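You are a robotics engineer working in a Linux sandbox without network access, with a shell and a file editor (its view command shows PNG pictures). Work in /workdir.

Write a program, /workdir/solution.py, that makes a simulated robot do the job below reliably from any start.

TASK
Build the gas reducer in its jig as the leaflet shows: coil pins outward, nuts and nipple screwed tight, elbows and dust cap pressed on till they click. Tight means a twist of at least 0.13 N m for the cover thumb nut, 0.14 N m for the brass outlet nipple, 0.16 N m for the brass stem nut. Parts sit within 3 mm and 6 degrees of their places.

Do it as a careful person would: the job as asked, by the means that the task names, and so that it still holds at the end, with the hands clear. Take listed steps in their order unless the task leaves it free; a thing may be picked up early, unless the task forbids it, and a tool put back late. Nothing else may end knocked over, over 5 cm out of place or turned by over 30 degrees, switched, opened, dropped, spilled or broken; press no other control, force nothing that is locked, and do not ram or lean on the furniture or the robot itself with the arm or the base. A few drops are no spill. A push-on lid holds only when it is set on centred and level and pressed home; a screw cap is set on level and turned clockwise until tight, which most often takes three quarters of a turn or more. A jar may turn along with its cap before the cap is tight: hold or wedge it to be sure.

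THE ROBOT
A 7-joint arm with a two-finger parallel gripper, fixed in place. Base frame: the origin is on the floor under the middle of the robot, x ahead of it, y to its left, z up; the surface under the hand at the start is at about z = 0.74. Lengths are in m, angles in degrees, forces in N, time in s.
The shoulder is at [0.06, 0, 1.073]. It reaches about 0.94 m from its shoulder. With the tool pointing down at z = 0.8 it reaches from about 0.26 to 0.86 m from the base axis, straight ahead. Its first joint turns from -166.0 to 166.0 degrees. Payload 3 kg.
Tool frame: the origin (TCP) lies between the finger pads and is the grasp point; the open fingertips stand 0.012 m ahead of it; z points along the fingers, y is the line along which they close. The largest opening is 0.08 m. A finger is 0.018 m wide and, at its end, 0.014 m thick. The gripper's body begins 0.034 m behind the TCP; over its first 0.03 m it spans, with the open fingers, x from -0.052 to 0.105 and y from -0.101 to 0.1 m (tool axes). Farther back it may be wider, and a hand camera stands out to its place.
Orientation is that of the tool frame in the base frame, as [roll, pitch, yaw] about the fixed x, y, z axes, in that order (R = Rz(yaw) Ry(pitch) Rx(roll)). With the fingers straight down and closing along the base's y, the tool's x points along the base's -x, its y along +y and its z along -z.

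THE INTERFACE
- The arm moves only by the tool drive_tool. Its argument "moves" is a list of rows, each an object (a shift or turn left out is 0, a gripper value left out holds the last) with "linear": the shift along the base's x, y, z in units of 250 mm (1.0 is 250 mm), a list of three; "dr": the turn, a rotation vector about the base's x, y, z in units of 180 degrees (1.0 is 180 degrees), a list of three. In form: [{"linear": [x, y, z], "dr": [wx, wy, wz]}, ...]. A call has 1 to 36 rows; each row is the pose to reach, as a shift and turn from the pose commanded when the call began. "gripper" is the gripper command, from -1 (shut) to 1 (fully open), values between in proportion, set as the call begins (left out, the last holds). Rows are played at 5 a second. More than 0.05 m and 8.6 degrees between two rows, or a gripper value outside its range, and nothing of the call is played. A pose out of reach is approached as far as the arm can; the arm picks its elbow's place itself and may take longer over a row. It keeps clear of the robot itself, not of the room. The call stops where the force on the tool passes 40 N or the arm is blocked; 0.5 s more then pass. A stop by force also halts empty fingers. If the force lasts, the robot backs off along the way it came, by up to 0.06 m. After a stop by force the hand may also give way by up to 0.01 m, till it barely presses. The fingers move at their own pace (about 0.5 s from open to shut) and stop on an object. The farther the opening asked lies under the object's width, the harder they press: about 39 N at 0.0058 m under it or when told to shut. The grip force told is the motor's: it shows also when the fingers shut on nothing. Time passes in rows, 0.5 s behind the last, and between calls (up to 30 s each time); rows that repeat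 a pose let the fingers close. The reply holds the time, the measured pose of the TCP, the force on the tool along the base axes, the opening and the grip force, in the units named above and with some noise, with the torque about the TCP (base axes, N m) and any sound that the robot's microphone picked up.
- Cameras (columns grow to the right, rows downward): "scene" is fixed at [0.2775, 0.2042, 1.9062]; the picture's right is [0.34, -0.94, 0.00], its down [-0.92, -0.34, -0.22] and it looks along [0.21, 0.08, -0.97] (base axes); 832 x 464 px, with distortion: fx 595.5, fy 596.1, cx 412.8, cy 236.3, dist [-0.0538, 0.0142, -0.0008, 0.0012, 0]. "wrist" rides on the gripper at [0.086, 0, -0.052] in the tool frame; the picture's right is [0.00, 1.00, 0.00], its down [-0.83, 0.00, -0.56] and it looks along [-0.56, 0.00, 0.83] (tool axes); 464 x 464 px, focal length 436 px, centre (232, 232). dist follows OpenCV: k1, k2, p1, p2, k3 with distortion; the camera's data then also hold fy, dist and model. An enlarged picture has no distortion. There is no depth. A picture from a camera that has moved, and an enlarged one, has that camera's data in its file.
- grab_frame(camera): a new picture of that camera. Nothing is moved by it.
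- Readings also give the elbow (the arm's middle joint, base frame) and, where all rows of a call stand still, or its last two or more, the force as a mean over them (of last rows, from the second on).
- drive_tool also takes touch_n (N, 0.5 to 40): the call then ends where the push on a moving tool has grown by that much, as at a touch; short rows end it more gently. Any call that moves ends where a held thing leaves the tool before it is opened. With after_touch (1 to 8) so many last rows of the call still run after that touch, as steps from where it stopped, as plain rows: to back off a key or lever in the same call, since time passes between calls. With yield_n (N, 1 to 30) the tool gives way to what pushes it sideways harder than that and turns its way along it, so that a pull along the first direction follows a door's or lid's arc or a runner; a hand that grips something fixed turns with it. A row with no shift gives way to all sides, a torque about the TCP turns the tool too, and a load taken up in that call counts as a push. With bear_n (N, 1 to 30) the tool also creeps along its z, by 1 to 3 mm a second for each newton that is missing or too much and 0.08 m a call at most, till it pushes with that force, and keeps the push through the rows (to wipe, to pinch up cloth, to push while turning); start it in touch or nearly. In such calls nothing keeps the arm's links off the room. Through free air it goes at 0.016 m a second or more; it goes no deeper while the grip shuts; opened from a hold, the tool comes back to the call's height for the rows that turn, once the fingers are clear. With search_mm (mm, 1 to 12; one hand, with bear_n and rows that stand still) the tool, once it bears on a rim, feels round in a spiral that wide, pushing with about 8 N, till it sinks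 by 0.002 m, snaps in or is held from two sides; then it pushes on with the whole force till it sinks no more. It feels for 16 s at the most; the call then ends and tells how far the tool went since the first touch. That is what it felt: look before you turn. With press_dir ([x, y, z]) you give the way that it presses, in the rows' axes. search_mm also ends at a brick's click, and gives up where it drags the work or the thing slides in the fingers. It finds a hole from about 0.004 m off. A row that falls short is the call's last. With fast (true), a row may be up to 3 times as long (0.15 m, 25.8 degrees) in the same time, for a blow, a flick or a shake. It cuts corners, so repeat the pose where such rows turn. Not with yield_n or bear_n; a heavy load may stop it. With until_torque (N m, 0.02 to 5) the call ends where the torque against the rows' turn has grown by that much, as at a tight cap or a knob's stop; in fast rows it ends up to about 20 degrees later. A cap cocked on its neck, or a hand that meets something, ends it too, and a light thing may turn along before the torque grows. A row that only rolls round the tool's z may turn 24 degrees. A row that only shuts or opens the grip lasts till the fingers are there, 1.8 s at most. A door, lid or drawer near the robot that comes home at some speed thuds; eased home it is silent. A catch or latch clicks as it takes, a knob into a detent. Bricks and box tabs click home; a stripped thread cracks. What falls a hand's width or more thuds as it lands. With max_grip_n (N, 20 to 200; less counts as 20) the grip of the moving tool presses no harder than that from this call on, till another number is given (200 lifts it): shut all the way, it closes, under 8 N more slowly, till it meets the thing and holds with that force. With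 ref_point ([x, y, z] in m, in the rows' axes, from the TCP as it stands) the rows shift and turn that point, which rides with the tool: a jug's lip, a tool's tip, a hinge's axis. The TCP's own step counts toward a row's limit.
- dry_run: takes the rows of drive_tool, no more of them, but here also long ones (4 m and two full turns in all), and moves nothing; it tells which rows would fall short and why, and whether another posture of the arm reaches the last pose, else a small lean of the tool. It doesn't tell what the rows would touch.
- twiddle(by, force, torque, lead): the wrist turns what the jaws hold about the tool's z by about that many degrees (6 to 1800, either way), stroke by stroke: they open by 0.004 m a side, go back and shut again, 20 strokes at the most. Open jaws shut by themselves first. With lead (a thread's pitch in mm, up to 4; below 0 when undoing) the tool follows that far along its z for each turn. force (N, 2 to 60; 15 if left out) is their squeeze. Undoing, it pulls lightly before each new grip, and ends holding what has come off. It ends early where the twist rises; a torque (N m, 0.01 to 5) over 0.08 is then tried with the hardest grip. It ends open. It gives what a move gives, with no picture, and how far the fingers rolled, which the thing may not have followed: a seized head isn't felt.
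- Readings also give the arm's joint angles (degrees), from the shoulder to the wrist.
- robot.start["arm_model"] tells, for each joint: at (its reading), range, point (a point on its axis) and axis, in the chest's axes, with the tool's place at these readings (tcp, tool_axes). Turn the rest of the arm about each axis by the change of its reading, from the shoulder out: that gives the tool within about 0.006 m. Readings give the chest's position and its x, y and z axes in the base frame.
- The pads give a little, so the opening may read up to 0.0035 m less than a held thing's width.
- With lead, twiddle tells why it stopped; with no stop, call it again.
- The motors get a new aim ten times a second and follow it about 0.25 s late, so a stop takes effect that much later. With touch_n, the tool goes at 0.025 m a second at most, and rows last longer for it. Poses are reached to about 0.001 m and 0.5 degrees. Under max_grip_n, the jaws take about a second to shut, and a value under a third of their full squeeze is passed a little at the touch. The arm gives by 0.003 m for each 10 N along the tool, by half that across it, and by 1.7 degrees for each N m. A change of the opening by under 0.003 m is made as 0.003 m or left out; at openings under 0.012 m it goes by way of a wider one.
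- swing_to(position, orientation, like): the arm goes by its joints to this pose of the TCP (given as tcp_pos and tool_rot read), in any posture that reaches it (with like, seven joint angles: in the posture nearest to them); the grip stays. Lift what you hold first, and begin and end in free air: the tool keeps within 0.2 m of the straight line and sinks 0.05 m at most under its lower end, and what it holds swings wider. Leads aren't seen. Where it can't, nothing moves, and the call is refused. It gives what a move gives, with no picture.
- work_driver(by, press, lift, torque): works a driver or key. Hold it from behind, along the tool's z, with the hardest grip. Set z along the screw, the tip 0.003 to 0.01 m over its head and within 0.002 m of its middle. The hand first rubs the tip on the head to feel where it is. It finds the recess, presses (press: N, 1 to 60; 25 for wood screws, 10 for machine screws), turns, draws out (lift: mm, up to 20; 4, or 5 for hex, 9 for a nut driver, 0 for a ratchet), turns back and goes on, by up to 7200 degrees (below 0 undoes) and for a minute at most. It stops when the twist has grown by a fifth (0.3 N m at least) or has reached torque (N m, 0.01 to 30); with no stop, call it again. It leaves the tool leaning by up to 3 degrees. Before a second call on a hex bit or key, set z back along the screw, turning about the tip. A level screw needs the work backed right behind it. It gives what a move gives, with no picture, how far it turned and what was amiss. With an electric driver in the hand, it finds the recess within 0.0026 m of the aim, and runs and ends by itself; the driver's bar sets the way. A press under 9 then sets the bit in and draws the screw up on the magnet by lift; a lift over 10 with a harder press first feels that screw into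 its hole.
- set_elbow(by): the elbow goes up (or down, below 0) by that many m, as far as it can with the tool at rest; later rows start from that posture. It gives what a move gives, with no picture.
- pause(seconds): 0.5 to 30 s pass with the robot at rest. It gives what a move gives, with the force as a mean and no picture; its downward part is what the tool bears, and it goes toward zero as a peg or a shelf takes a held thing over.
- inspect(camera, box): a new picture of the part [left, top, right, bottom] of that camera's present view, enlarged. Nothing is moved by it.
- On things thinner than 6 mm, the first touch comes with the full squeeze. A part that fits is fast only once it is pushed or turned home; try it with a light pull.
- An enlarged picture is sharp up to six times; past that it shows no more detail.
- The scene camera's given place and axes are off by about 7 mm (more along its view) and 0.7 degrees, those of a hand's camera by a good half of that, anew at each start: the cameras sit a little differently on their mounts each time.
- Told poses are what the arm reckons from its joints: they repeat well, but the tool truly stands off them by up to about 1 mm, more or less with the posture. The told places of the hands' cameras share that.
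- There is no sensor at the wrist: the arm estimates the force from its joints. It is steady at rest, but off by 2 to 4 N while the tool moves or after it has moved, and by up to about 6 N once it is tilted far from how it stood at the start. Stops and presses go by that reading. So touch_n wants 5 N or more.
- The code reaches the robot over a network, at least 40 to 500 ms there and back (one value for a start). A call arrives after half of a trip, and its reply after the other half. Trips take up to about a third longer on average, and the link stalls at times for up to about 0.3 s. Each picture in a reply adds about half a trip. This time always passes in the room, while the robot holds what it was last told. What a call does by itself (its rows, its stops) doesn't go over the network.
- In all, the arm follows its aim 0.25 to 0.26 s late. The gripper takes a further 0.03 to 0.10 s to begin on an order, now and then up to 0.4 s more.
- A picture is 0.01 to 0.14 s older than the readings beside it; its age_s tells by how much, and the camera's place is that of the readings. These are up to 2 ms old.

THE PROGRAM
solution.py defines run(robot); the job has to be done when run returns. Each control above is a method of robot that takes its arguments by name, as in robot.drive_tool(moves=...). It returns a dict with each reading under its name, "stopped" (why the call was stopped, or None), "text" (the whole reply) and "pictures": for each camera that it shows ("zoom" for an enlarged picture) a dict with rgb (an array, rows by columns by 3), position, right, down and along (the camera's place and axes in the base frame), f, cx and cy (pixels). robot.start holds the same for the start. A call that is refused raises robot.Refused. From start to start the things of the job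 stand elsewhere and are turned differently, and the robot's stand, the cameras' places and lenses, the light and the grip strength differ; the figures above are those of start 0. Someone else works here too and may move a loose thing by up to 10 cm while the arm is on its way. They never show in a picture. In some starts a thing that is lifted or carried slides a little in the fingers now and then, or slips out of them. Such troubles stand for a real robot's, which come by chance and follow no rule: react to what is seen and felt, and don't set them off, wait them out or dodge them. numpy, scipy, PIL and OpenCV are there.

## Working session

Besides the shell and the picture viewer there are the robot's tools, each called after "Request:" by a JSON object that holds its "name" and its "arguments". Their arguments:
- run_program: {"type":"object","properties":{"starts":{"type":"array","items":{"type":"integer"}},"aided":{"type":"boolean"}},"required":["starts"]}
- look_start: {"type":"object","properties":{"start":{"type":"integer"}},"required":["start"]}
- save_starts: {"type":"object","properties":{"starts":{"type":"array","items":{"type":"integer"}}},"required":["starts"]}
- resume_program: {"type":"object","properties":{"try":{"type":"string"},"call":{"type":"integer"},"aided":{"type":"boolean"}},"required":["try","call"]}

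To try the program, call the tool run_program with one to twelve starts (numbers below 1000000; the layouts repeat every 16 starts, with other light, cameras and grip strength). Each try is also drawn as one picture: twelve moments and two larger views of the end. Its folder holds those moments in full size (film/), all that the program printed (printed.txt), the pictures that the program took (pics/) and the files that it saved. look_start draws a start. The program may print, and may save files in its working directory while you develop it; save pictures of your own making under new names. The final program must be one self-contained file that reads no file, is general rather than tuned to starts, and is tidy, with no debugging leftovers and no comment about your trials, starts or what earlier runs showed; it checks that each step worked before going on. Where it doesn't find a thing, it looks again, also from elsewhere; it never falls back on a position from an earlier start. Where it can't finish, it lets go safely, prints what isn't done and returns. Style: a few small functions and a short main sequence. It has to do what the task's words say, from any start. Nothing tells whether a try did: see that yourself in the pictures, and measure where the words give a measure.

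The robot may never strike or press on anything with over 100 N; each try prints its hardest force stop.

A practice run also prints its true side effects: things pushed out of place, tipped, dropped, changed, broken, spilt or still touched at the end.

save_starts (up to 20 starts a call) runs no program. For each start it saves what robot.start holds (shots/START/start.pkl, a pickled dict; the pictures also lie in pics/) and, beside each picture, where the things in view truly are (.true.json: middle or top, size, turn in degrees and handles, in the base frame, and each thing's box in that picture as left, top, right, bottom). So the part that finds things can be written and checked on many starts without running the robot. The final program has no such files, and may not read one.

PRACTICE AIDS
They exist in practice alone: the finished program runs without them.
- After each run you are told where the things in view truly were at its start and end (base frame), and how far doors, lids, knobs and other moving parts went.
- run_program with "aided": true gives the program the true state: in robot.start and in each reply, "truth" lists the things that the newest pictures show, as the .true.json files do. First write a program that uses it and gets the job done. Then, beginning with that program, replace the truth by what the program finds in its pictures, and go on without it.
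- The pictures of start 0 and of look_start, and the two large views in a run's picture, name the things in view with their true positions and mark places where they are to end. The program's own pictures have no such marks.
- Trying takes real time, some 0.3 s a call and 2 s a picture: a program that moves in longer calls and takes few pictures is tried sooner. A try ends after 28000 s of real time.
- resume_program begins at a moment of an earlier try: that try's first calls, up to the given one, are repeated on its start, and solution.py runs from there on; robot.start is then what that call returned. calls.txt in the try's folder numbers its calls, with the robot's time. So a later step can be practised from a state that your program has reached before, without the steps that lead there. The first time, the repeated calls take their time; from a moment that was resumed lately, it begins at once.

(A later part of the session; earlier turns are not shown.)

View /tmp/s.png

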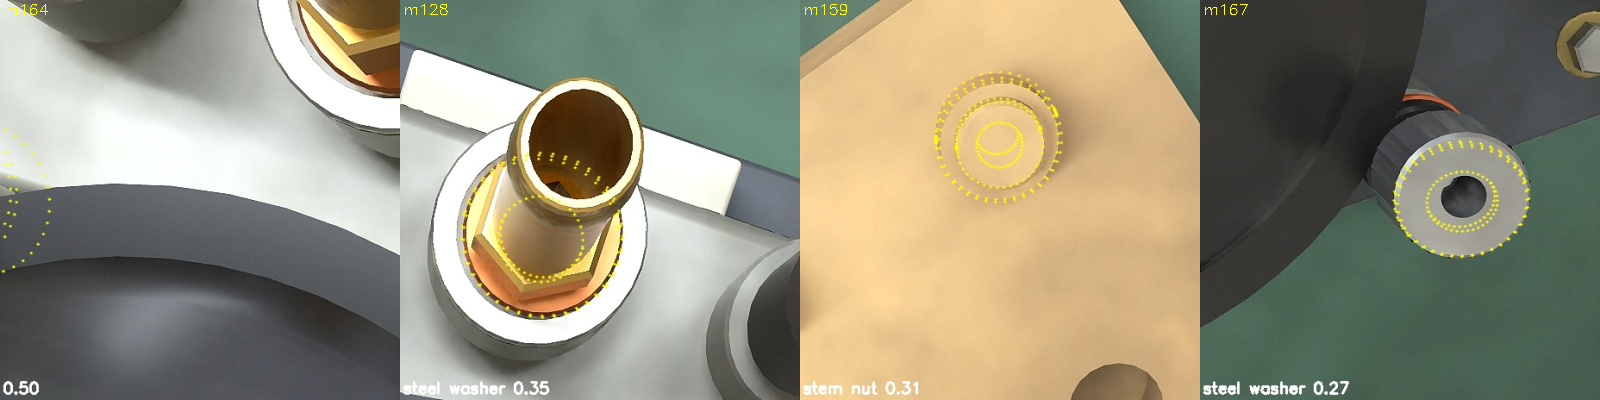

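```bash
cd /workdir && ls && wc -l src/*.py && cat src/a_geometry.py src/b_solids.py
```

```text
dev
pics
runs
shots
solution.py
src
start0
   81 src/a_geometry.py
  167 src/b_solids.py
  140 src/c_parts.py
  191 src/d_fitting.py
  142 src/e_arm.py
  128 src/f_bench.py
  389 src/g_seeing.py
  293 src/h_work.py
 1531 total
"""Builds the gas reducer in its jig, step by step as its leaflet shows.

Lengths are in mm and angles in degrees; a pose is a 4x4 matrix. Every part has a small solid model that is
fitted to the wrist camera's pictures: on the bench, in the fingers and in its final place.
"""
import contextlib
import functools
import heapq
import itertools
from dataclasses import dataclass, field

import cv2
import numpy as np
from scipy.spatial.transform import Rotation


class Trouble(Exception):
    """A step did not work out."""


# ---------------------------------------------------------------- poses

inv = np.linalg.inv
norm = np.linalg.norm
NOTHING = np.empty((0, 3))
UP = np.array([0.0, 0.0, 1.0])


def shift(x=0.0, y=0.0, z=0.0):
    pose = np.eye(4)
    pose[:3, 3] = x, y, z
    return pose


def turn(x=0.0, y=0.0, z=0.0):
    """The pose of a rotation vector."""
    pose = np.eye(4)
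    pose[:3, :3] = cv2.Rodrigues(np.radians([x, y, z]))[0]
    return pose


def nudge(six):
    return shift(*six[:3]) @ turn(*six[3:6])


def raised(pose, by):
    return shift(z=by) @ pose


def turn_of(pose):
    return Rotation.from_matrix(pose[:3, :3]).as_rotvec(degrees=True)


def apply(pose, points):
    return np.asarray(points) @ pose[:3, :3].T + pose[:3, 3]


def unit(v):
    return v / (norm(v, axis=-1, keepdims=True) + 1e-12)


def heading(v):
    return np.degrees(np.arctan2(v[1], v[0]))


def angle(a, b):
    return np.degrees(np.arccos(np.clip(unit(a) @ unit(b), -1, 1)))


def wrap(a, period=360):
    return (a + period / 2) % period - period / 2


def downward(yaw, pitch=0.0, roll=0.0):
    """A tool that points down; the camera looks the way of `yaw`, and a positive pitch raises it."""
    return turn(z=yaw) @ turn(y=pitch) @ turn(x=roll) @ turn(y=180)


def leaning(tool):
    """The yaw, pitch and roll of a tool pose, as `downward` takes them."""
    return Rotation.from_matrix((tool @ turn(y=180))[:3, :3]).as_euler('ZYX', degrees=True)


# ---------------------------------------------------------------- solids

def steps_between(a, b, step):
    return np.linspace(a, b, int(norm(np.subtract(b, a)) / step) + 2)


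def along_line(a, b, gap=1.0):
    """Points on a straight edge, with their tangents."""
    count = int(np.clip(norm(b - a) / gap + 0.37, 1, 24))
    points = a + np.outer((np.arange(count) + 0.5) / count, b - a)
    return points, np.tile(unit(b - a), (count, 1))


def ring(radius, height, count):
    a = np.arange(count) * 2 * np.pi / count
    return np.stack([radius * np.cos(a), radius * np.sin(a), np.full(count, float(height))], 1)


class Lathe:
    """A turned solid: its outer and inner profile as (radius, height) from the bottom up."""

    def __init__(self, outer, inner=()):
        self.outer, self.inner = np.array(outer, float), np.array(inner, float).reshape(-1, 2)
        radius = self.outer[:, 0].max()
        self.low, self.high = np.array([-radius, -radius, outer[0][1]]), np.array([radius, radius, outer[-1][1]])

    def contains(self, p, margin):
        r, h = np.hypot(p[:, 0], p[:, 1]), p[:, 2]
        within = r < np.interp(h, self.outer[:, 1], self.outer[:, 0]) + margin
        if len(self.inner):
            within &= r > np.interp(h, self.inner[:, 1], self.inner[:, 0], left=-99, right=-99) - margin
        return within

    def edges(self, eye):
        for r, h in np.vstack([self.outer, self.inner]):
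            points = ring(r, h, 120 if r > 25 else 40)
            yield points, unit(np.cross([0, 0, 1], points))
        for (r0, h0), (r1, h1) in zip(self.outer, self.outer[1:]):
            if h1 - h0 > 1.5:
                cosine = (r0 + (eye[2] - h0) * (r1 - r0) / (h1 - h0)) / (norm(eye[:2]) + 1e-9)
                for side in (-1, 1) if abs(cosine) < 1 else ():
                    a = np.radians(heading(eye)) + side * np.arccos(cosine)
                    way = np.array([np.cos(a), np.sin(a)])
                    yield along_line(np.append(r0 * way, h0), np.append(r1 * way, h1), 0.6)

    @functools.cache
    def skin(self, step):
        back = self.inner[::-1] if len(self.inner) else self.outer[[-1, 0]] * (0, 1)
        profile = np.vstack([self.outer, back, self.outer[:1]])
        return np.vstack([ring(r, h, int(6.3 * r / step) + 1)
                          for a, b in zip(profile, profile[1:]) for r, h in steps_between(a, b, step)])


class Spring(Lathe):
    """A helix of round wire with flat ends."""

    def __init__(self, radius, height, turns, wire, flat=0.5):
        super().__init__([(radius + wire, 0), (radius + wire, height)])
        a = np.radians(np.arange(0, 360 * turns, 4))
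        rise = np.interp(a / (2 * np.pi), [flat, turns - flat], [wire, height - wire])
        self.path = np.stack([radius * np.cos(a), radius * np.sin(a), rise], 1)
        self.wire = wire

    def contains(self, p, margin):
        return np.zeros(len(p), bool)

    def edges(self, eye):
        path = self.path[::3]
        tangents = unit(np.gradient(path, axis=0))
        across = unit(np.cross(tangents, eye - path)) * self.wire
        return [(path + across, tangents), (path - across, tangents)]

    def skin(self, step):
        return np.vstack([self.path + side * self.wire * way for way in np.eye(3) for side in (-1, 1)])


class Block:
    """A box, given by its spans along x, y and z; its edges may be rounded."""

    def __init__(self, spans, rounding):
        self.low, self.high = np.array(spans, float).T
        self.rounding, self.core = rounding, (self.low + rounding, self.high - rounding)
        self.corners = np.array(list(itertools.product(*zip(*self.core))))

    def contains(self, p, margin):
        return norm(p - np.clip(p, *self.core), axis=1) <= max(self.rounding + margin, 0)

    def edges(self, eye):
        for i, k in itertools.product(range(8), (1, 2, 4)):
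            if not i & k:
                points, tangents = along_line(self.corners[i], self.corners[i + k])
                for side in {-self.rounding, self.rounding}:
                    yield points + side * unit(np.cross(tangents, eye - points)), tangents

    @functools.cache
    def skin(self, step):
        spans = [steps_between(a, b, step) for a, b in zip(self.low, self.high)]
        faces = [np.meshgrid(*(span[[0, -1]] if i == k else span for i, span in enumerate(spans))) for k in range(3)]
        return np.vstack([np.reshape(face, (3, -1)).T for face in faces])


class Shape:
    """Solids at their poses. Those that are not `drawn` hide things and take up room, but give no edges."""

    def __init__(self, solids=()):
        self.solids = list(solids)

    def __add__(self, other):
        return Shape(self.solids + other.solids)

    def at(self, pose):
        return Shape((solid, pose @ own, drawn) for solid, own, drawn in self.solids)

    def around(self, point, reach):
        """Only the solids that come within reach of a point."""
        def distance(solid, own):
            p = apply(inv(own), point)
            return norm(p - np.clip(p, solid.low, solid.high))

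        return Shape(entry for entry in self.solids if distance(*entry[:2]) < reach)

    def plain(self):
        return Shape((solid, own, False) for solid, own, _ in self.solids)

    def contains(self, points, margin):
        hit = np.zeros(len(points), bool)
        for solid, own, _ in self.solids:
            p = (points - own[:3, 3]) @ own[:3, :3]
            near = np.flatnonzero(((p > solid.low - margin) & (p < solid.high + margin)).all(1))
            hit[near] |= solid.contains(p[near], margin)
        return hit

    def edges(self, eye):
        """Points and tangents of all edges and outlines, for an eye at that place."""
        points, tangents = [NOTHING], [NOTHING]
        for solid, own, drawn in self.solids:
            for p, t in solid.edges(apply(inv(own), eye)) if drawn else ():
                points.append(apply(own, p))
                tangents.append(t @ own[:3, :3].T)
        return np.vstack(points), np.vstack(tangents)

    def hides(self, points, eye):
        steps = np.geomspace(0.5, min(130, 0.8 * norm(points - eye, axis=1).min()), 40)
        rays = points[:, None] + steps[:, None] * unit(eye - points)[:, None]
        return self.contains(rays.reshape(-1, 3), -0.12).reshape(len(points), -1).any(1)

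    def skin(self, step):
        """Points all over the surface, that far apart."""
        return np.vstack([NOTHING] + [apply(own, solid.skin(step)) for solid, own, _ in self.solids])


def one(solid):
    return Shape([(solid, np.eye(4), True)])


def lathe(outer, inner=(), x=0, y=0):
    return one(Lathe(outer, inner)).at(shift(x, y))


def block(*spans, rounding=0):
    return one(Block(spans, rounding))


def join(shapes):
    return sum(shapes, Shape())
```

```bash
cd /workdir && cat src/c_parts.py
```

```text
# ---------------------------------------------------------------- the parts, the jig and the hand

def barrel(radius, low, high, chamfer=0.0, foot=0.0):
    """The profile of a cylinder with chamfers at its top and its foot; a bore's chamfer is negative."""
    profile = [(radius - foot, low), (radius, low + foot), (radius, high - abs(chamfer)), (radius - chamfer, high)]
    return list(dict.fromkeys(profile))


def lugs(thickness):
    return join(lathe(barrel(9, 0, thickness), barrel(3.4, 0, thickness), x, y) for x, y in STUDS)


def pinch(width, x=0.0, y=0.0, z=0.0, line=(0, 1, 0)):
    """A way to hold a part: its width there, the point between the pads, and the line along which they close."""
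    return width, np.array([x, y, z]), unit(np.array(line, float))


@dataclass(eq=False)
class Part:
    """A kind of part. Its frame stands on the middle of its foot, as it sits in the finished reducer.

    It serves the same after a turn by `period` about its z. `lying` are the other ways in which it comes to rest,
    and `holes` the places in the rack that hold it upright.
    """
    name: str
    shape: Shape
    colour: tuple
    pinches: list
    period: int = 1
    lying: list = field(default_factory=list)
    holes: list = field(default_factory=list)

    def __post_init__(self):
        self.points = self.shape.skin(1.2)
        low, high = self.points.min(0), self.points.max(0)
        self.middle, self.height = (low + high) / 2, high[2]
        self.radius = norm(self.points - self.middle, axis=1).max()
        coiled = isinstance(self.shape.solids[0][0], Spring)
        self.spins = range(20, 360, 20) if coiled else {60: (15, 30, 45), 360: (180,)}.get(self.period, ())
        turned = [way @ shift(*-self.middle) for way in [np.eye(4)] + self.lying]
        self.rests = [raised(way, -apply(way, self.points)[:, 2].min()) for way in turned]

    def variants(self, pose):
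        return [pose @ turn(z=a) for a in range(0, 360, max(self.period, 15))]

    def lookalikes(self, pose):
        """Turns about its own z that a coarse look does not tell from this pose."""
        return [pose @ turn(z=a) for a in self.spins]

    def like(self, pose, other):
        """The variant of a pose that is turned most like the other one."""
        return pose @ turn(z=self.period * round(heading((inv(pose) @ other)[:3, 0]) / self.period))


# Tints of the parts against that of the bench top.
BRASS, GREY, BLUE, CREAM = (0.4, -0.38), (0.25, 0.11), (-0.23, 0.38), (0.27, -0.03)
ORANGE, RED, COPPER = (0.87, -0.35), (1.0, 0.12), (0.7, -0.25)
STUDS = [(-53.03, 53.03), (53.03, -53.03), (53.03, 53.03), (-53.03, -53.03)]
ON_SIDE, ON_HEAD, ENDWISE = turn(y=90), turn(y=180), (0, 0, 1)
DIAGONALS = [(1, 1, 0), (1, 1.7, 0), (1.7, 1, 0)]
BARB = lathe(barrel(7.3, 8, 36.2, 1), barrel(6, 15, 36.2)) + join(lathe(barrel(8.2, h, h + 0.05)) for h in (21, 27, 33))
HEXAGON = join(block((-9.5, 9.5), (-5.48, 5.48), (12.6, 20.5)).at(turn(z=a)) for a in (0, 60, 120))

NARROW_SPRING = Part('narrow spring', one(Spring(5.95, 17.8, 5, 0.8, 0.57)), GREY, [pinch(13.5, z=13)], lying=[ON_SIDE])
WIDE_SPRING = Part('wide spring', one(Spring(8.55, 20, 4, 0.85, 0.55)), GREY, [pinch(18.8, z=14)], lying=[ON_SIDE])
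SEAT = Part('valve seat', lathe(barrel(5, 0, 8.2, 0, 0.8) + barrel(8, 8.2, 17.3, 0.8, 0.8), barrel(2.35, 17.2, 17.3)),
            BRASS, [pinch(16, z=13.5), pinch(16, z=9.5)], lying=[turn(y=69), ON_SIDE, ON_HEAD])
LEVER = Part('lever', block((-39.8, 39.8), (-5.6, 5.6), (0, 8)) + lathe(barrel(2.55, 8, 12, 0.5))
             + lathe(barrel(1.35, -13.2, 13.2)).at(shift(-10, 0, 4) @ turn(x=90)), BRASS, [pinch(11.2, 12, 0, 4.5)], 360)
GASKET = Part('gasket', lathe(barrel(68, 0, 1.5), barrel(56.85, 0, 1.5)) + lugs(1.5), CREAM, [pinch(11.2, 0, 62.4, 5)], 90)
GASKET.rests.append(shift(z=12))
DIAPHRAGM = Part('diaphragm', lathe(barrel(68, 0, 1.5) + barrel(35.8, 1.5, 2.7) + barrel(6.5, 2.7, 15.3, 1)) + lugs(1.5),
                 ORANGE, [pinch(13, z=10, line=line) for line in DIAGONALS], 90)
COVER = Part('cover', lathe(barrel(68, 0, 4) + [(60, 4)]) + lathe([(60, 4), (42, 12), (16, 15.6)]).plain()
             + lathe(barrel(16, 15.6, 27.8, 1.2) + barrel(11.1, 27.8, 28.2)) + lugs(4),
             GREY, [pinch(32, z=27, line=line) for line in DIAGONALS], 90)
THUMB_NUT = Part('thumb nut', lathe(barrel(7.2, 0, 5) + barrel(10, 5, 16, 0.6, 0.6), barrel(3.3, 0, 16)),
                 GREY, [pinch(20, z=19), pinch(20, z=11), pinch(20, z=7)], lying=[ON_SIDE, ON_HEAD])
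STRAINER = Part('strainer', lathe(barrel(6, 0, 30, 1.1, 1.1)), BRASS, [pinch(12, z=25), pinch(30, z=15, line=ENDWISE)],
                lying=[ON_SIDE], holes=[shift(80, -28, 12)])
COPPER_WASHER = Part('copper washer', lathe(barrel(12.5, 0, 1.8, 0.4, 0.4), barrel(8.54, 0, 1.8)), COPPER, [pinch(25, z=0.9)])
STEEL_WASHER = Part('steel washer', lathe(barrel(12, 0, 1.8, 0.4, 0.4), barrel(6.33, 0, 1.8)), GREY, [pinch(24, z=0.9)])
CAP = Part('dust cap', lathe(barrel(14.5, 0, 21, 0.7), barrel(11.2, 0, 21)) + lathe(barrel(14.5, 21, 23.5, 0.7, 0.7)),
           RED, [pinch(29, z=16)], lying=[ON_SIDE, ON_HEAD])
NIPPLE = Part('nipple', HEXAGON + lathe(barrel(6, 1, 55)).plain()
              + lathe(barrel(7.75, 0, 12.6, 0, 0.7) + barrel(7.9, 20.5, 54) + [(8.6, 56.4), (7.5, 62)], barrel(6.6, 0, 62)),
              BRASS, [pinch(15.8, z=42), pinch(62, z=31, line=ENDWISE)], 60, [turn(y=92.3)], [shift(-70, 28, 8)])
ELBOW = Part('elbow', lathe(barrel(6.9, 0, 5, 0, 1.2) + barrel(6.9, 6.9, 14) + barrel(10.85, 14, 42, 2, 2)) + BARB.at(shift(z=31) @ ON_SIDE),
             GREY, [pinch(21.7, z=34), pinch(47, 12.7, 0, 31, (1, 0, 0)), pinch(42, z=21, line=ENDWISE)], 360,
             [turn(y=5.8) @ turn(x=90), turn(y=5.8) @ turn(x=-90)], [shift(55, 28, 8), shift(-5, 28, 8)])
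COIL = Part('coil', block((-20, 20), (-18, 18), (0, 38.9), rounding=3.8) + lathe(barrel(11.5, 38.9, 39), barrel(6.1, 38.9, 39))
            + join(block((-31, -20), span, (28, 28.8)) for span in ((-11, -5), (5, 11))), BLUE,
            [pinch(36, z=30), pinch(40, z=34, line=(1, 0, 0)), pinch(36, z=18), pinch(40, z=14, line=(1, 0, 0))], 360,
            [ON_SIDE, turn(x=90), turn(x=-90)])
STEM_NUT = Part('stem nut', lathe(barrel(8.2, 0, 5) + barrel(12, 5, 16, 0.6, 0.6), barrel(4.3, 0, 16)),
                BRASS, [pinch(24, z=11), pinch(24, z=7)], lying=[ON_SIDE, ON_HEAD])
PARTS = [NARROW_SPRING, WIDE_SPRING, SEAT, LEVER, GASKET, DIAPHRAGM, COVER, THUMB_NUT, STRAINER, COPPER_WASHER,
         STEEL_WASHER, CAP, NIPPLE, ELBOW, COIL, STEM_NUT]

CASTING = join([
    lathe(barrel(68, 6, 56, 0.6), barrel(57.9, 24, 56)), lathe(barrel(58, 6, 24)).plain(),
    lathe(barrel(4.4, 24, 34, 1.2), x=30), lathe(barrel(10, 24, 33, 0.6), barrel(5.2, 24, 33, -0.8), x=-32),
    lathe(barrel(17, 6, 42.1, 0.6) + barrel(10.93, 42.1, 54, 0.55), barrel(6.3, 42, 54, -1), x=94),
    lathe(barrel(16.6, 31, 47.5, 0.3), barrel(8.3, 31, 46, -0.8) + barrel(13, 46, 47.5), y=-98),
    lathe(barrel(5.8, 46, 83.2, 1.9) + barrel(4, 83.2, 94.8, 1), x=-102),
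    *(lathe(barrel(13.95, 31, 46, 0.57), barrel(7.3, 31, 46, -1), x, -98) for x in (-46, 46)),
    *(lathe(barrel(8.85, 10, 56, 0.5) + barrel(3, 56, 70.4, 1), (), x, y) for x, y in STUDS),
    *(block(x, y, z) for y in ((-11.8, -6.8), (6.8, 11.8)) for x, z in
      [((-15.9, -4.1), (24, 43.9)), ((-15.9, -13.3), (43.9, 52.85)), ((-6.7, -4.1), (43.9, 52.85))]),
    (block((-61, 61), (-113, -63), (6, 31)) + block((-124, -60), (-22, 22), (6, 46)) + block((60, 80), (-12, 12), (6, 31))).plain()])
BOLT = lathe(barrel(6.4, 6, 6.75)) + lathe(barrel(4.8, 6, 11)).plain()
NEST = block((-75, 75), (-112, -88), (6, 17)) + block((-30, 30), (-127, -116), (6, 17)) + block((-116, -91), (-35, 35), (6, 17))
JIG = join([block((-124.7, 124.7), (-131, 89.7), (0, 5.35)), CASTING, NEST.plain(),
            *(BOLT.at(shift(x, y)) for x in (-110, 110) for y in (-117, 75))])

PEGS = {COPPER_WASHER: shift(-80, -28, 29), STEEL_WASHER: shift(-27, -28, 29)}
RACK = join([block((-110, 110), (-55, 55), (0, 20)),
             lathe(barrel(10, 20, 29) + barrel(8, 29, 33.3, 0.7), (), -80, -28),
             lathe(barrel(8, 20, 29) + barrel(5.8, 29, 33.3, 0.7), (), -27, -28),
             *(lathe(barrel(r, 19.9, 20), (), x, y) for r, x, y in
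               [(5.35, 27, -28), (6.35, 80, -28), (8.35, -70, 28), (7.35, -5, 28), (7.35, 55, 28)])])
RACK_FLATS = [shift(x, y, 20) for x, y in ((-38, 36), (25, 36), (54, -36), (92, 20))]
GASKET_REST = join(block((-72, 72), span, (0, 12)) for span in ((-35, -25), (25, 35))) + block((-8, 8), (-25, 25), (0, 5))
LEAFLET = block((-213, 213), (0, 310), (-1, 0)).at(turn(x=60))

PALM = join([block((-18, 18), (-101, 101), (-70, -34)), block((-27, 27), (-101, 101), (-110, -70)),
             block((-52, 80), (-14, 14), (-85, -62)), block((-52, -18), (-14, 14), (-62, -46)),
             block((-11, 11), (-15, 15), (-12, 12)).at(shift(92, 0, -66) @ turn(y=-34)), lathe(barrel(50, -270, -110))])
FINGER = block((-9, 9), (0, 14), (-10, 12.7)) + block((-11, 11), (0, 24), (-35, -10))


def fingers(gap):
    return FINGER.at(shift(y=gap / 2)) + FINGER.at(turn(z=180) @ shift(y=gap / 2))


@functools.cache
def hand_points(*gaps):
    return np.vstack([PALM.skin(6)] + [fingers(gap).skin(3) for gap in gaps])
```

```bash
cd /workdir && cat src/d_fitting.py src/e_arm.py
```

```text
# ---------------------------------------------------------------- fitting shapes to pictures

def grown(mask, by):
    """A mask grown by so many pixels, or shrunk if the number is negative."""
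    disc = cv2.getStructuringElement(cv2.MORPH_ELLIPSE, (2 * int(abs(by)) + 1,) * 2)
    return (cv2.dilate if by > 0 else cv2.erode)(mask.astype(np.uint8), disc) > 0


class View:
    """A picture with its camera. `told` is the camera's pose as reported, `pose` the corrected one."""

    def __init__(self, picture, correction=np.eye(4)):
        self.picture, self.correction, self.rgb, self.f = picture, correction, picture['rgb'], picture['f']
        self.centre = np.array([picture['cx'], picture['cy']]) - 0.5
        self.size = np.array(self.rgb.shape[1::-1])
        axes = np.stack([picture['right'], picture['down'], picture['along']], 1)
        self.told = shift(*1000 * np.array(picture['position']))
        self.told[:3, :3] = Rotation.from_matrix(axes).as_matrix()
        self.pose = self.told @ correction

    def scale(self, point):
        """Pixels to a millimetre at that point."""
        return self.f / apply(inv(self.pose), point)[2]

    def coarser(self, size):
        lens = {key: self.picture[key] * size / self.size[0] for key in ('f', 'cx', 'cy')}
        rgb = cv2.resize(self.rgb, (size, size), interpolation=cv2.INTER_AREA)
        return View({**self.picture, **lens, 'rgb': rgb}, self.correction)

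    @property
    def grid(self):
        return np.stack(np.meshgrid(*map(np.arange, self.size)), -1)

    def slopes(self):
        """How steeply the colour changes along the rows and the columns, in units of the grain."""
        smooth = cv2.GaussianBlur(np.log(self.rgb.astype(np.float32) + 12), (0, 0), 1.1)
        slopes = [cv2.Sobel(smooth, -1, 1 - k, k, scale=1 / 8) for k in (0, 1)]
        noise = max(0.004, 3 * float(np.median(norm(slopes[0], axis=2))))
        return [slope / noise for slope in slopes]

    def tint(self):
        """Red and blue against green at each pixel; shadows do not show in it."""
        log = np.log(cv2.GaussianBlur(self.rgb.astype(np.float32), (0, 0), 0.7) + 6)
        return log[..., ::2] - log[..., 1:2]

    def edginess(self):
        """For eight directions, how surely an edge runs across that direction at each pixel."""
        contrast = np.array([self.contrast(self.grid, way[:2]) for way in ring(1, 0, 16)[:8]], np.float32)
        return contrast ** 2 / (contrast ** 2 + 6)

    def pixels(self, points):
        """Projects points that are given in the camera's axes."""
        return self.centre + self.f * points[..., :2] / np.maximum(points[..., 2:], 1)

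    def project(self, points):
        return self.pixels(apply(inv(self.pose), points))

    def shows(self, pixels, border=3):
        return ((pixels > border) & (pixels < self.size - 1 - border)).all(-1)

    def cover(self, points, grow=0):
        """The mask of the pixels on which these surface points fall, grown by so many pixels."""
        mask, pixels = np.zeros(self.rgb.shape[:2], np.uint8), self.project(points)
        columns, rows = np.round(pixels[self.shows(pixels, -0.5)]).astype(int).T
        mask[rows, columns] = 1
        return grown(grown(mask, grow + 1), -1)

    def on_plane(self, pixels, point, normal):
        """The points that these pixels look at on the plane through a point."""
        flat = (np.asarray(pixels, float) - self.centre) / self.f
        rays = flat @ self.pose[:3, :2].T + self.pose[:3, 2]
        return self.pose[:3, 3] + rays * ((point - self.pose[:3, 3]) @ normal / (rays @ normal))[..., None]

    def on_level(self, pixels, z):
        return self.on_plane(pixels, z * UP, UP)

    def facing(self, point):
        """A frame at a point, with its z along the line of sight and its x along the picture's rows."""
        frame, sight = shift(*point), unit(point - self.pose[:3, 3])
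        across = unit(np.cross(self.pose[:3, 1], sight))
        frame[:3, :3] = np.stack([across, np.cross(sight, across), sight], 1)
        return frame

    def contrast(self, pixels, normals):
        """How steeply the colour changes at these pixels along these normals."""
        grid = pixels.astype(np.float32)
        dx, dy = (cv2.remap(s, grid[..., 0], grid[..., 1], cv2.INTER_LINEAR) for s in self.slopes)
        across = norm(dx * normals[..., :1] + dy * normals[..., 1:], axis=-1)
        aside = norm(dx * normals[..., 1:] - dy * normals[..., :1], axis=-1)
        return np.maximum(across - aside, 0)

    def outline(self, points, tangents):
        """Pixels and unit normals of edge points that are given in the camera's axes."""
        pixels = self.pixels(points)
        way = unit(self.pixels(points + 0.1 * tangents) - pixels)
        return pixels, way[..., ::-1] * (1, -1)

    def visible(self, shape, seen):
        """The edge points and tangents of a shape that show when it has the pose `seen` in the camera's axes."""
        eye = inv(seen)[:3, 3]
        points, tangents = shape.edges(eye)
        keep = self.shows(self.pixels(apply(seen, points)))
        if keep.any():
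            keep[keep] = ~shape.hides(points[keep], eye)
        return points[keep], tangents[keep]


def edge_marks(view, shape, seen, reach):
    """For each visible edge point: its pixel, its normal, and the picture's edges within reach along that."""
    points, tangents = view.visible(shape, seen)
    if len(points) < 8:
        return None
    pixels, normals = view.outline(apply(seen, points), tangents @ seen[:3, :3].T)
    scale = view.f / apply(seen, points)[:, 2].mean()
    span = int(np.ceil(max(3.0, reach * scale)))
    steps = np.arange(-span, span + 1)
    line = pixels[:, None] + steps[:, None] * normals[:, None]
    profile = sum(view.contrast(line + side * normals[:, None, ::-1] * (1, -1), normals[:, None])
                  for side in (-1.5, 0, 1.5)) / 3
    before, here, after = profile[:, :-2], profile[:, 1:-1], profile[:, 2:]
    peak = (here > before) & (here >= after) & (here > 0.7)
    offsets = steps[1:-1] + peak * 0.5 * (after - before) / np.maximum(2 * here - before - after, 1e-6)
    return points, pixels, normals, offsets, peak * here ** 2 / (here ** 2 + 4), scale


def fit(sights, spread, widths=(1.0, 0.6, 0.35, 0.2, 0.12)):
    """Finds the numbers x that lay shapes on their pictures; returns them and the share of edges that match.

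    A sight is (view, shape, seen), with seen(x) the shape's pose in the camera's axes. `spread` is how far each
    number is expected to lie from zero, and `widths` how far the edges may be off in each round.
    """
    x, prior = np.zeros(len(spread)), np.diag(1 / np.square(spread))
    for width in widths:
        terms = []
        for view, shape, seen in sights:
            marks = edge_marks(view, shape, seen(x), 2.5 * width)
            if marks:
                points, pixels, normals, offsets, weights, scale = marks
                moved = [view.pixels(apply(seen(x + d), points)) - pixels for d in 0.01 * np.eye(len(x))]
                slope = np.einsum('kni,ni->nk', moved, normals) / 0.01
                terms.append((slope, offsets, weights, max(0.7, width * scale)))
        if not terms:
            return x, 0.0
        step = np.zeros(len(x))
        for _ in range(8):
            matrix, vector, matched = prior.copy(), -prior @ x, []
            for slope, offsets, weights, blur in terms:
                pull = weights * np.exp(-0.5 * ((offsets - (slope @ step)[:, None]) / blur) ** 2)
                matched.append(pull.max(1))
                pull /= (pull.sum(1, keepdims=True) + 0.15) * (2 * blur) ** 2
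                matrix += slope.T @ (slope * pull.sum(1, keepdims=True))
                vector += slope.T @ (pull * offsets).sum(1)
            step = np.linalg.solve(matrix, vector)
        x = x + step
    return x, float(np.concatenate(matched).mean())


def slide(maps, layers, pixels, reach):
    """The mean of the maps under these pixels, for every shift of them within reach."""
    padded = np.pad(maps, ((0, 0), (reach, reach), (reach, reach)))
    windows = np.lib.stride_tricks.sliding_window_view(padded, (2 * reach + 1,) * 2, (1, 2))
    columns, rows = np.round(pixels).astype(int).T
    return windows[layers, rows, columns].mean(0)


def scan(view, shape, poses, middle, reach, others=Shape(), normal=UP):
    """Slides a shape in a plane from each of these poses over the picture; returns where they match, the best first."""
    found = []
    for pose in poses:
        seen, centre = inv(view.pose) @ pose, apply(pose, middle)
        points, tangents = view.visible(shape + others.plain().at(inv(pose)), seen)
        if len(points) > 20:
            pixels, normals = view.outline(apply(seen, points), tangents @ seen[:3, :3].T)
            span = int(reach * view.scale(centre)) + 1
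            score = slide(view.edginess, np.round(heading(normals.T) / 22.5).astype(int) % 8, pixels, span)
            step = np.array(np.unravel_index(score.argmax(), score.shape))[::-1] - span
            found.append((score.max(), shift(*view.on_plane(view.project(centre) + step, centre, normal) - centre) @ pose))
    return [pose for _, pose in sorted(found, key=lambda pair: -pair[0])]


def measure(view, shape, pose, frame, spread, others=Shape()):
    """Fits a shape near its pose; `spread` holds for shifts along and turns about the axes of the frame."""
    scene, camera = shape + others.plain().at(inv(pose)), inv(view.pose)
    widths = [w for w in (2.5, 1.6, 1.0, 0.6, 0.35, 0.2, 0.12) if w <= max(spread[:3])]
    x, match = fit([(view, scene, lambda x: camera @ frame @ nudge(x) @ inv(frame) @ pose)], spread, widths)
    return frame @ nudge(x) @ inv(frame) @ pose, match


# ---------------------------------------------------------------- the arm

SHOULDER = np.array([60.0, 0.0, 1073.0])
TWIST = -45
STEP = 8.4


def azimuth(pose):
    return heading(pose[:3, 3] - SHOULDER)


def twist(tool):
    """About where the wrist's last joint stands for this tool pose."""
    return azimuth(tool) - leaning(tool)[0]


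def polar(radius, bearing, z=0.0):
    """A point given by its distance and direction from the arm's first axis."""
    return apply(shift(*SHOULDER[:2]) @ turn(z=bearing), (radius, 0, z))


def strain(tool):
    """How awkward a tool pose is for the arm with its elbow up: under 1 is easy, 10 or more out of the question."""
    tip, point = tool[:3, 3], tool[:3, 2]
    ahead = out = unit((tip - SHOULDER) * (1, 1, 0))
    for _ in range(4):
        wrist = tip - 207 * point - 88 * out - SHOULDER
        reach, ahead = norm(wrist), unit(wrist * (1, 1, 0))
        bend = np.arccos(np.clip((reach ** 2 + 392.8 ** 2 - 326.6 ** 2) / (2 * 392.8 * reach), -1, 1))
        slope = np.arcsin(wrist[2] / reach) - bend - np.radians(12.1)
        forearm = ahead * np.cos(slope) + (0, 0, np.sin(slope))
        level = unit(np.cross(point, (-ahead[1], ahead[0], 0)))
        out = unit(forearm - (forearm @ point) * point)
        out *= np.sign(out @ level + 0.2)
    roll, flex = angle(out, level), angle(forearm, point) * np.sign(out @ forearm)
    spin = np.degrees(np.arctan2(out @ tool[:3, 1], -out @ tool[:3, 0]))
    shares = [(reach - 660) / 45, (300 - reach) / 90, -flex / 30, (flex - 100) / 50, (roll - 20) / 85,
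              (35 - flex) * roll / 1200, (abs(wrap(spin - TWIST)) - 75) / 78]
    return 10 * sum(max(share, 0) ** 4 for share in shares)


class Arm:
    """The robot in this program's units. `pose` is the tool's measured pose and `aim` the commanded one."""

    def __init__(self, robot):
        self.robot, self.correction, self.clicks = robot, np.eye(4), 0
        self.read(robot.start)
        self.mount = inv(self.pose) @ self.view().told

    def read(self, reply):
        self.pose = shift(*1000 * np.array(reply['tcp_pos']))
        self.pose[:3, :3] = Rotation.from_euler('xyz', reply['tool_rot'], degrees=True).as_matrix()
        self.aim, self.gap, self.joints = self.pose, 1000 * reply['finger_gap'], reply['joint angles']
        self.holding = reply['gripper_force'] > 10 and self.gap > 3
        self.clicks += 'snap' in reply['text']
        self.stopped = reply.get('stopped') or 'out of reach' * ('out of reach' in reply['text'])
        if 'left the tool' in self.stopped:
            raise Trouble('the part slipped out of the fingers')

    def rows(self, poses):
        return [{'linear': ((pose - self.aim)[:3, 3] / 250).tolist(), 'dr': (turn_of(pose @ inv(self.aim)) / 180).tolist()}
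                for pose in poses]

    def drive(self, poses, gap=None, **options):
        """Plays poses as rows, in as many calls as it takes."""
        if gap is not None:
            options['gripper'] = float(np.clip(gap / 40 - 1, -1, 1))
        for start in range(0, len(poses), 20):
            some = poses[start:start + 20]
            self.read(self.robot.drive_tool(moves=self.rows(some), **options))
            if self.stopped:
                break
            off = self.pose @ inv(some[-1])
            if norm((self.pose - some[-1])[:3, 3]) < 3 and 'bear_n' not in options:
                self.aim = shift(*0.25 * (self.pose - some[-1])[:3, 3]) @ some[-1]
                self.aim[:3, :3] = turn(*0.25 * turn_of(off))[:3, :3] @ some[-1][:3, :3]

    def path(self, stops, stride=45):
        """Poses a row apart from the aim through these stops, around the robot; the wrist turns as its joint allows."""
        def numbers(pose):
            return np.array([norm((pose[:3, 3] - SHOULDER)[:2]), azimuth(pose), pose[2, 3], *leaning(pose)])

        poses, a = [], numbers(self.aim)
        wrist = self.joints[6] + wrap(twist(self.aim) - self.joints[6])
        for stop in stops:
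            step = numbers(stop) - a
            step[3] = wrap(step[3])
            if abs(step[3]) > 10 and abs(over := wrist + step[1] - step[3] - TWIST) > 180:
                step[3] += 360 * np.sign(over)
            length = norm([step[0], np.radians(step[1]) * (a[0] + max(step[0], 0)), step[2]])
            count = int(max(length / stride, np.abs(step[3:]).sum() / STEP)) + 1
            poses += [shift(*polar(*p[:3])) @ downward(*p[3:]) for p in np.linspace(a, a + step, count + 1)[1:]]
            wrist, a = wrist + step[1] - step[3], a + step
        return poses

    def go(self, *stops, rest=2, gap=None):
        poses = self.path(stops)
        self.drive(poses + poses[-1:] * rest, gap)
        if self.stopped:
            raise Trouble(f'the arm was stopped: {self.stopped}')

    def feel(self, goal):
        """Goes to the goal or till something is touched; returns how far it stayed short."""
        self.drive(self.path([goal], 2.5), touch_n=8)
        return norm((self.pose - goal)[:3, 3])

    def grip(self, gap):
        self.drive([self.aim] * 2, gap)
        if self.stopped:
            self.drive([self.aim] * 2, gap)

    def reaches(self, stops):
        poses = self.path(stops)
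        poses = poses[::-1][::len(poses) // 30 + 1][::-1]
        return 'every row is in reach' in self.robot.dry_run(moves=self.rows(poses))['text']

    def relax(self):
        """Brings the wrist back when it has flipped over, and the elbow up when it has drifted to the side."""
        if abs(self.joints[4]) > 100:
            self.drive(self.path([raised(self.aim, 150)]))
            bearing = float(azimuth(self.aim))
            self.read(self.robot.swing_to(position=(polar(420, bearing, 1060) / 1000).tolist(),
                                          orientation=[180, 0, wrap(bearing + 180)], like=[bearing, -20, 0, 140, 0, 50, 0]))
        elif max(abs(self.joints[2]), abs(self.joints[4])) > 30:
            self.read(self.robot.set_elbow(by=0.2))

    def aiming(self, point, yaw, pitch, distance):
        """The tool pose from which the camera sees a point that far away, just over the fingers."""
        tool = downward(yaw, pitch)
        return shift(*point - apply(tool @ self.mount, (0, -0.093 * distance, distance))) @ tool

    def view(self, centre=None, radius=0.0):
        """A picture from the wrist camera, enlarged around a point if one is given."""
        if centre is None:
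            return View(self.robot.grab_frame(camera='wrist')['pictures']['wrist'], self.correction)
        x, y, depth = apply(inv(self.pose @ self.mount @ self.correction), centre)
        half = np.clip(436 * radius / depth, 40, 232)
        u, v = np.clip(232 + 436 * np.array([x, y]) / depth, half, 464 - half)
        reply = self.robot.inspect(camera='wrist', box=[float(n) for n in (u - half, v - half, u + half, v + half)])
        return View(reply['pictures']['zoom'], self.correction)
```

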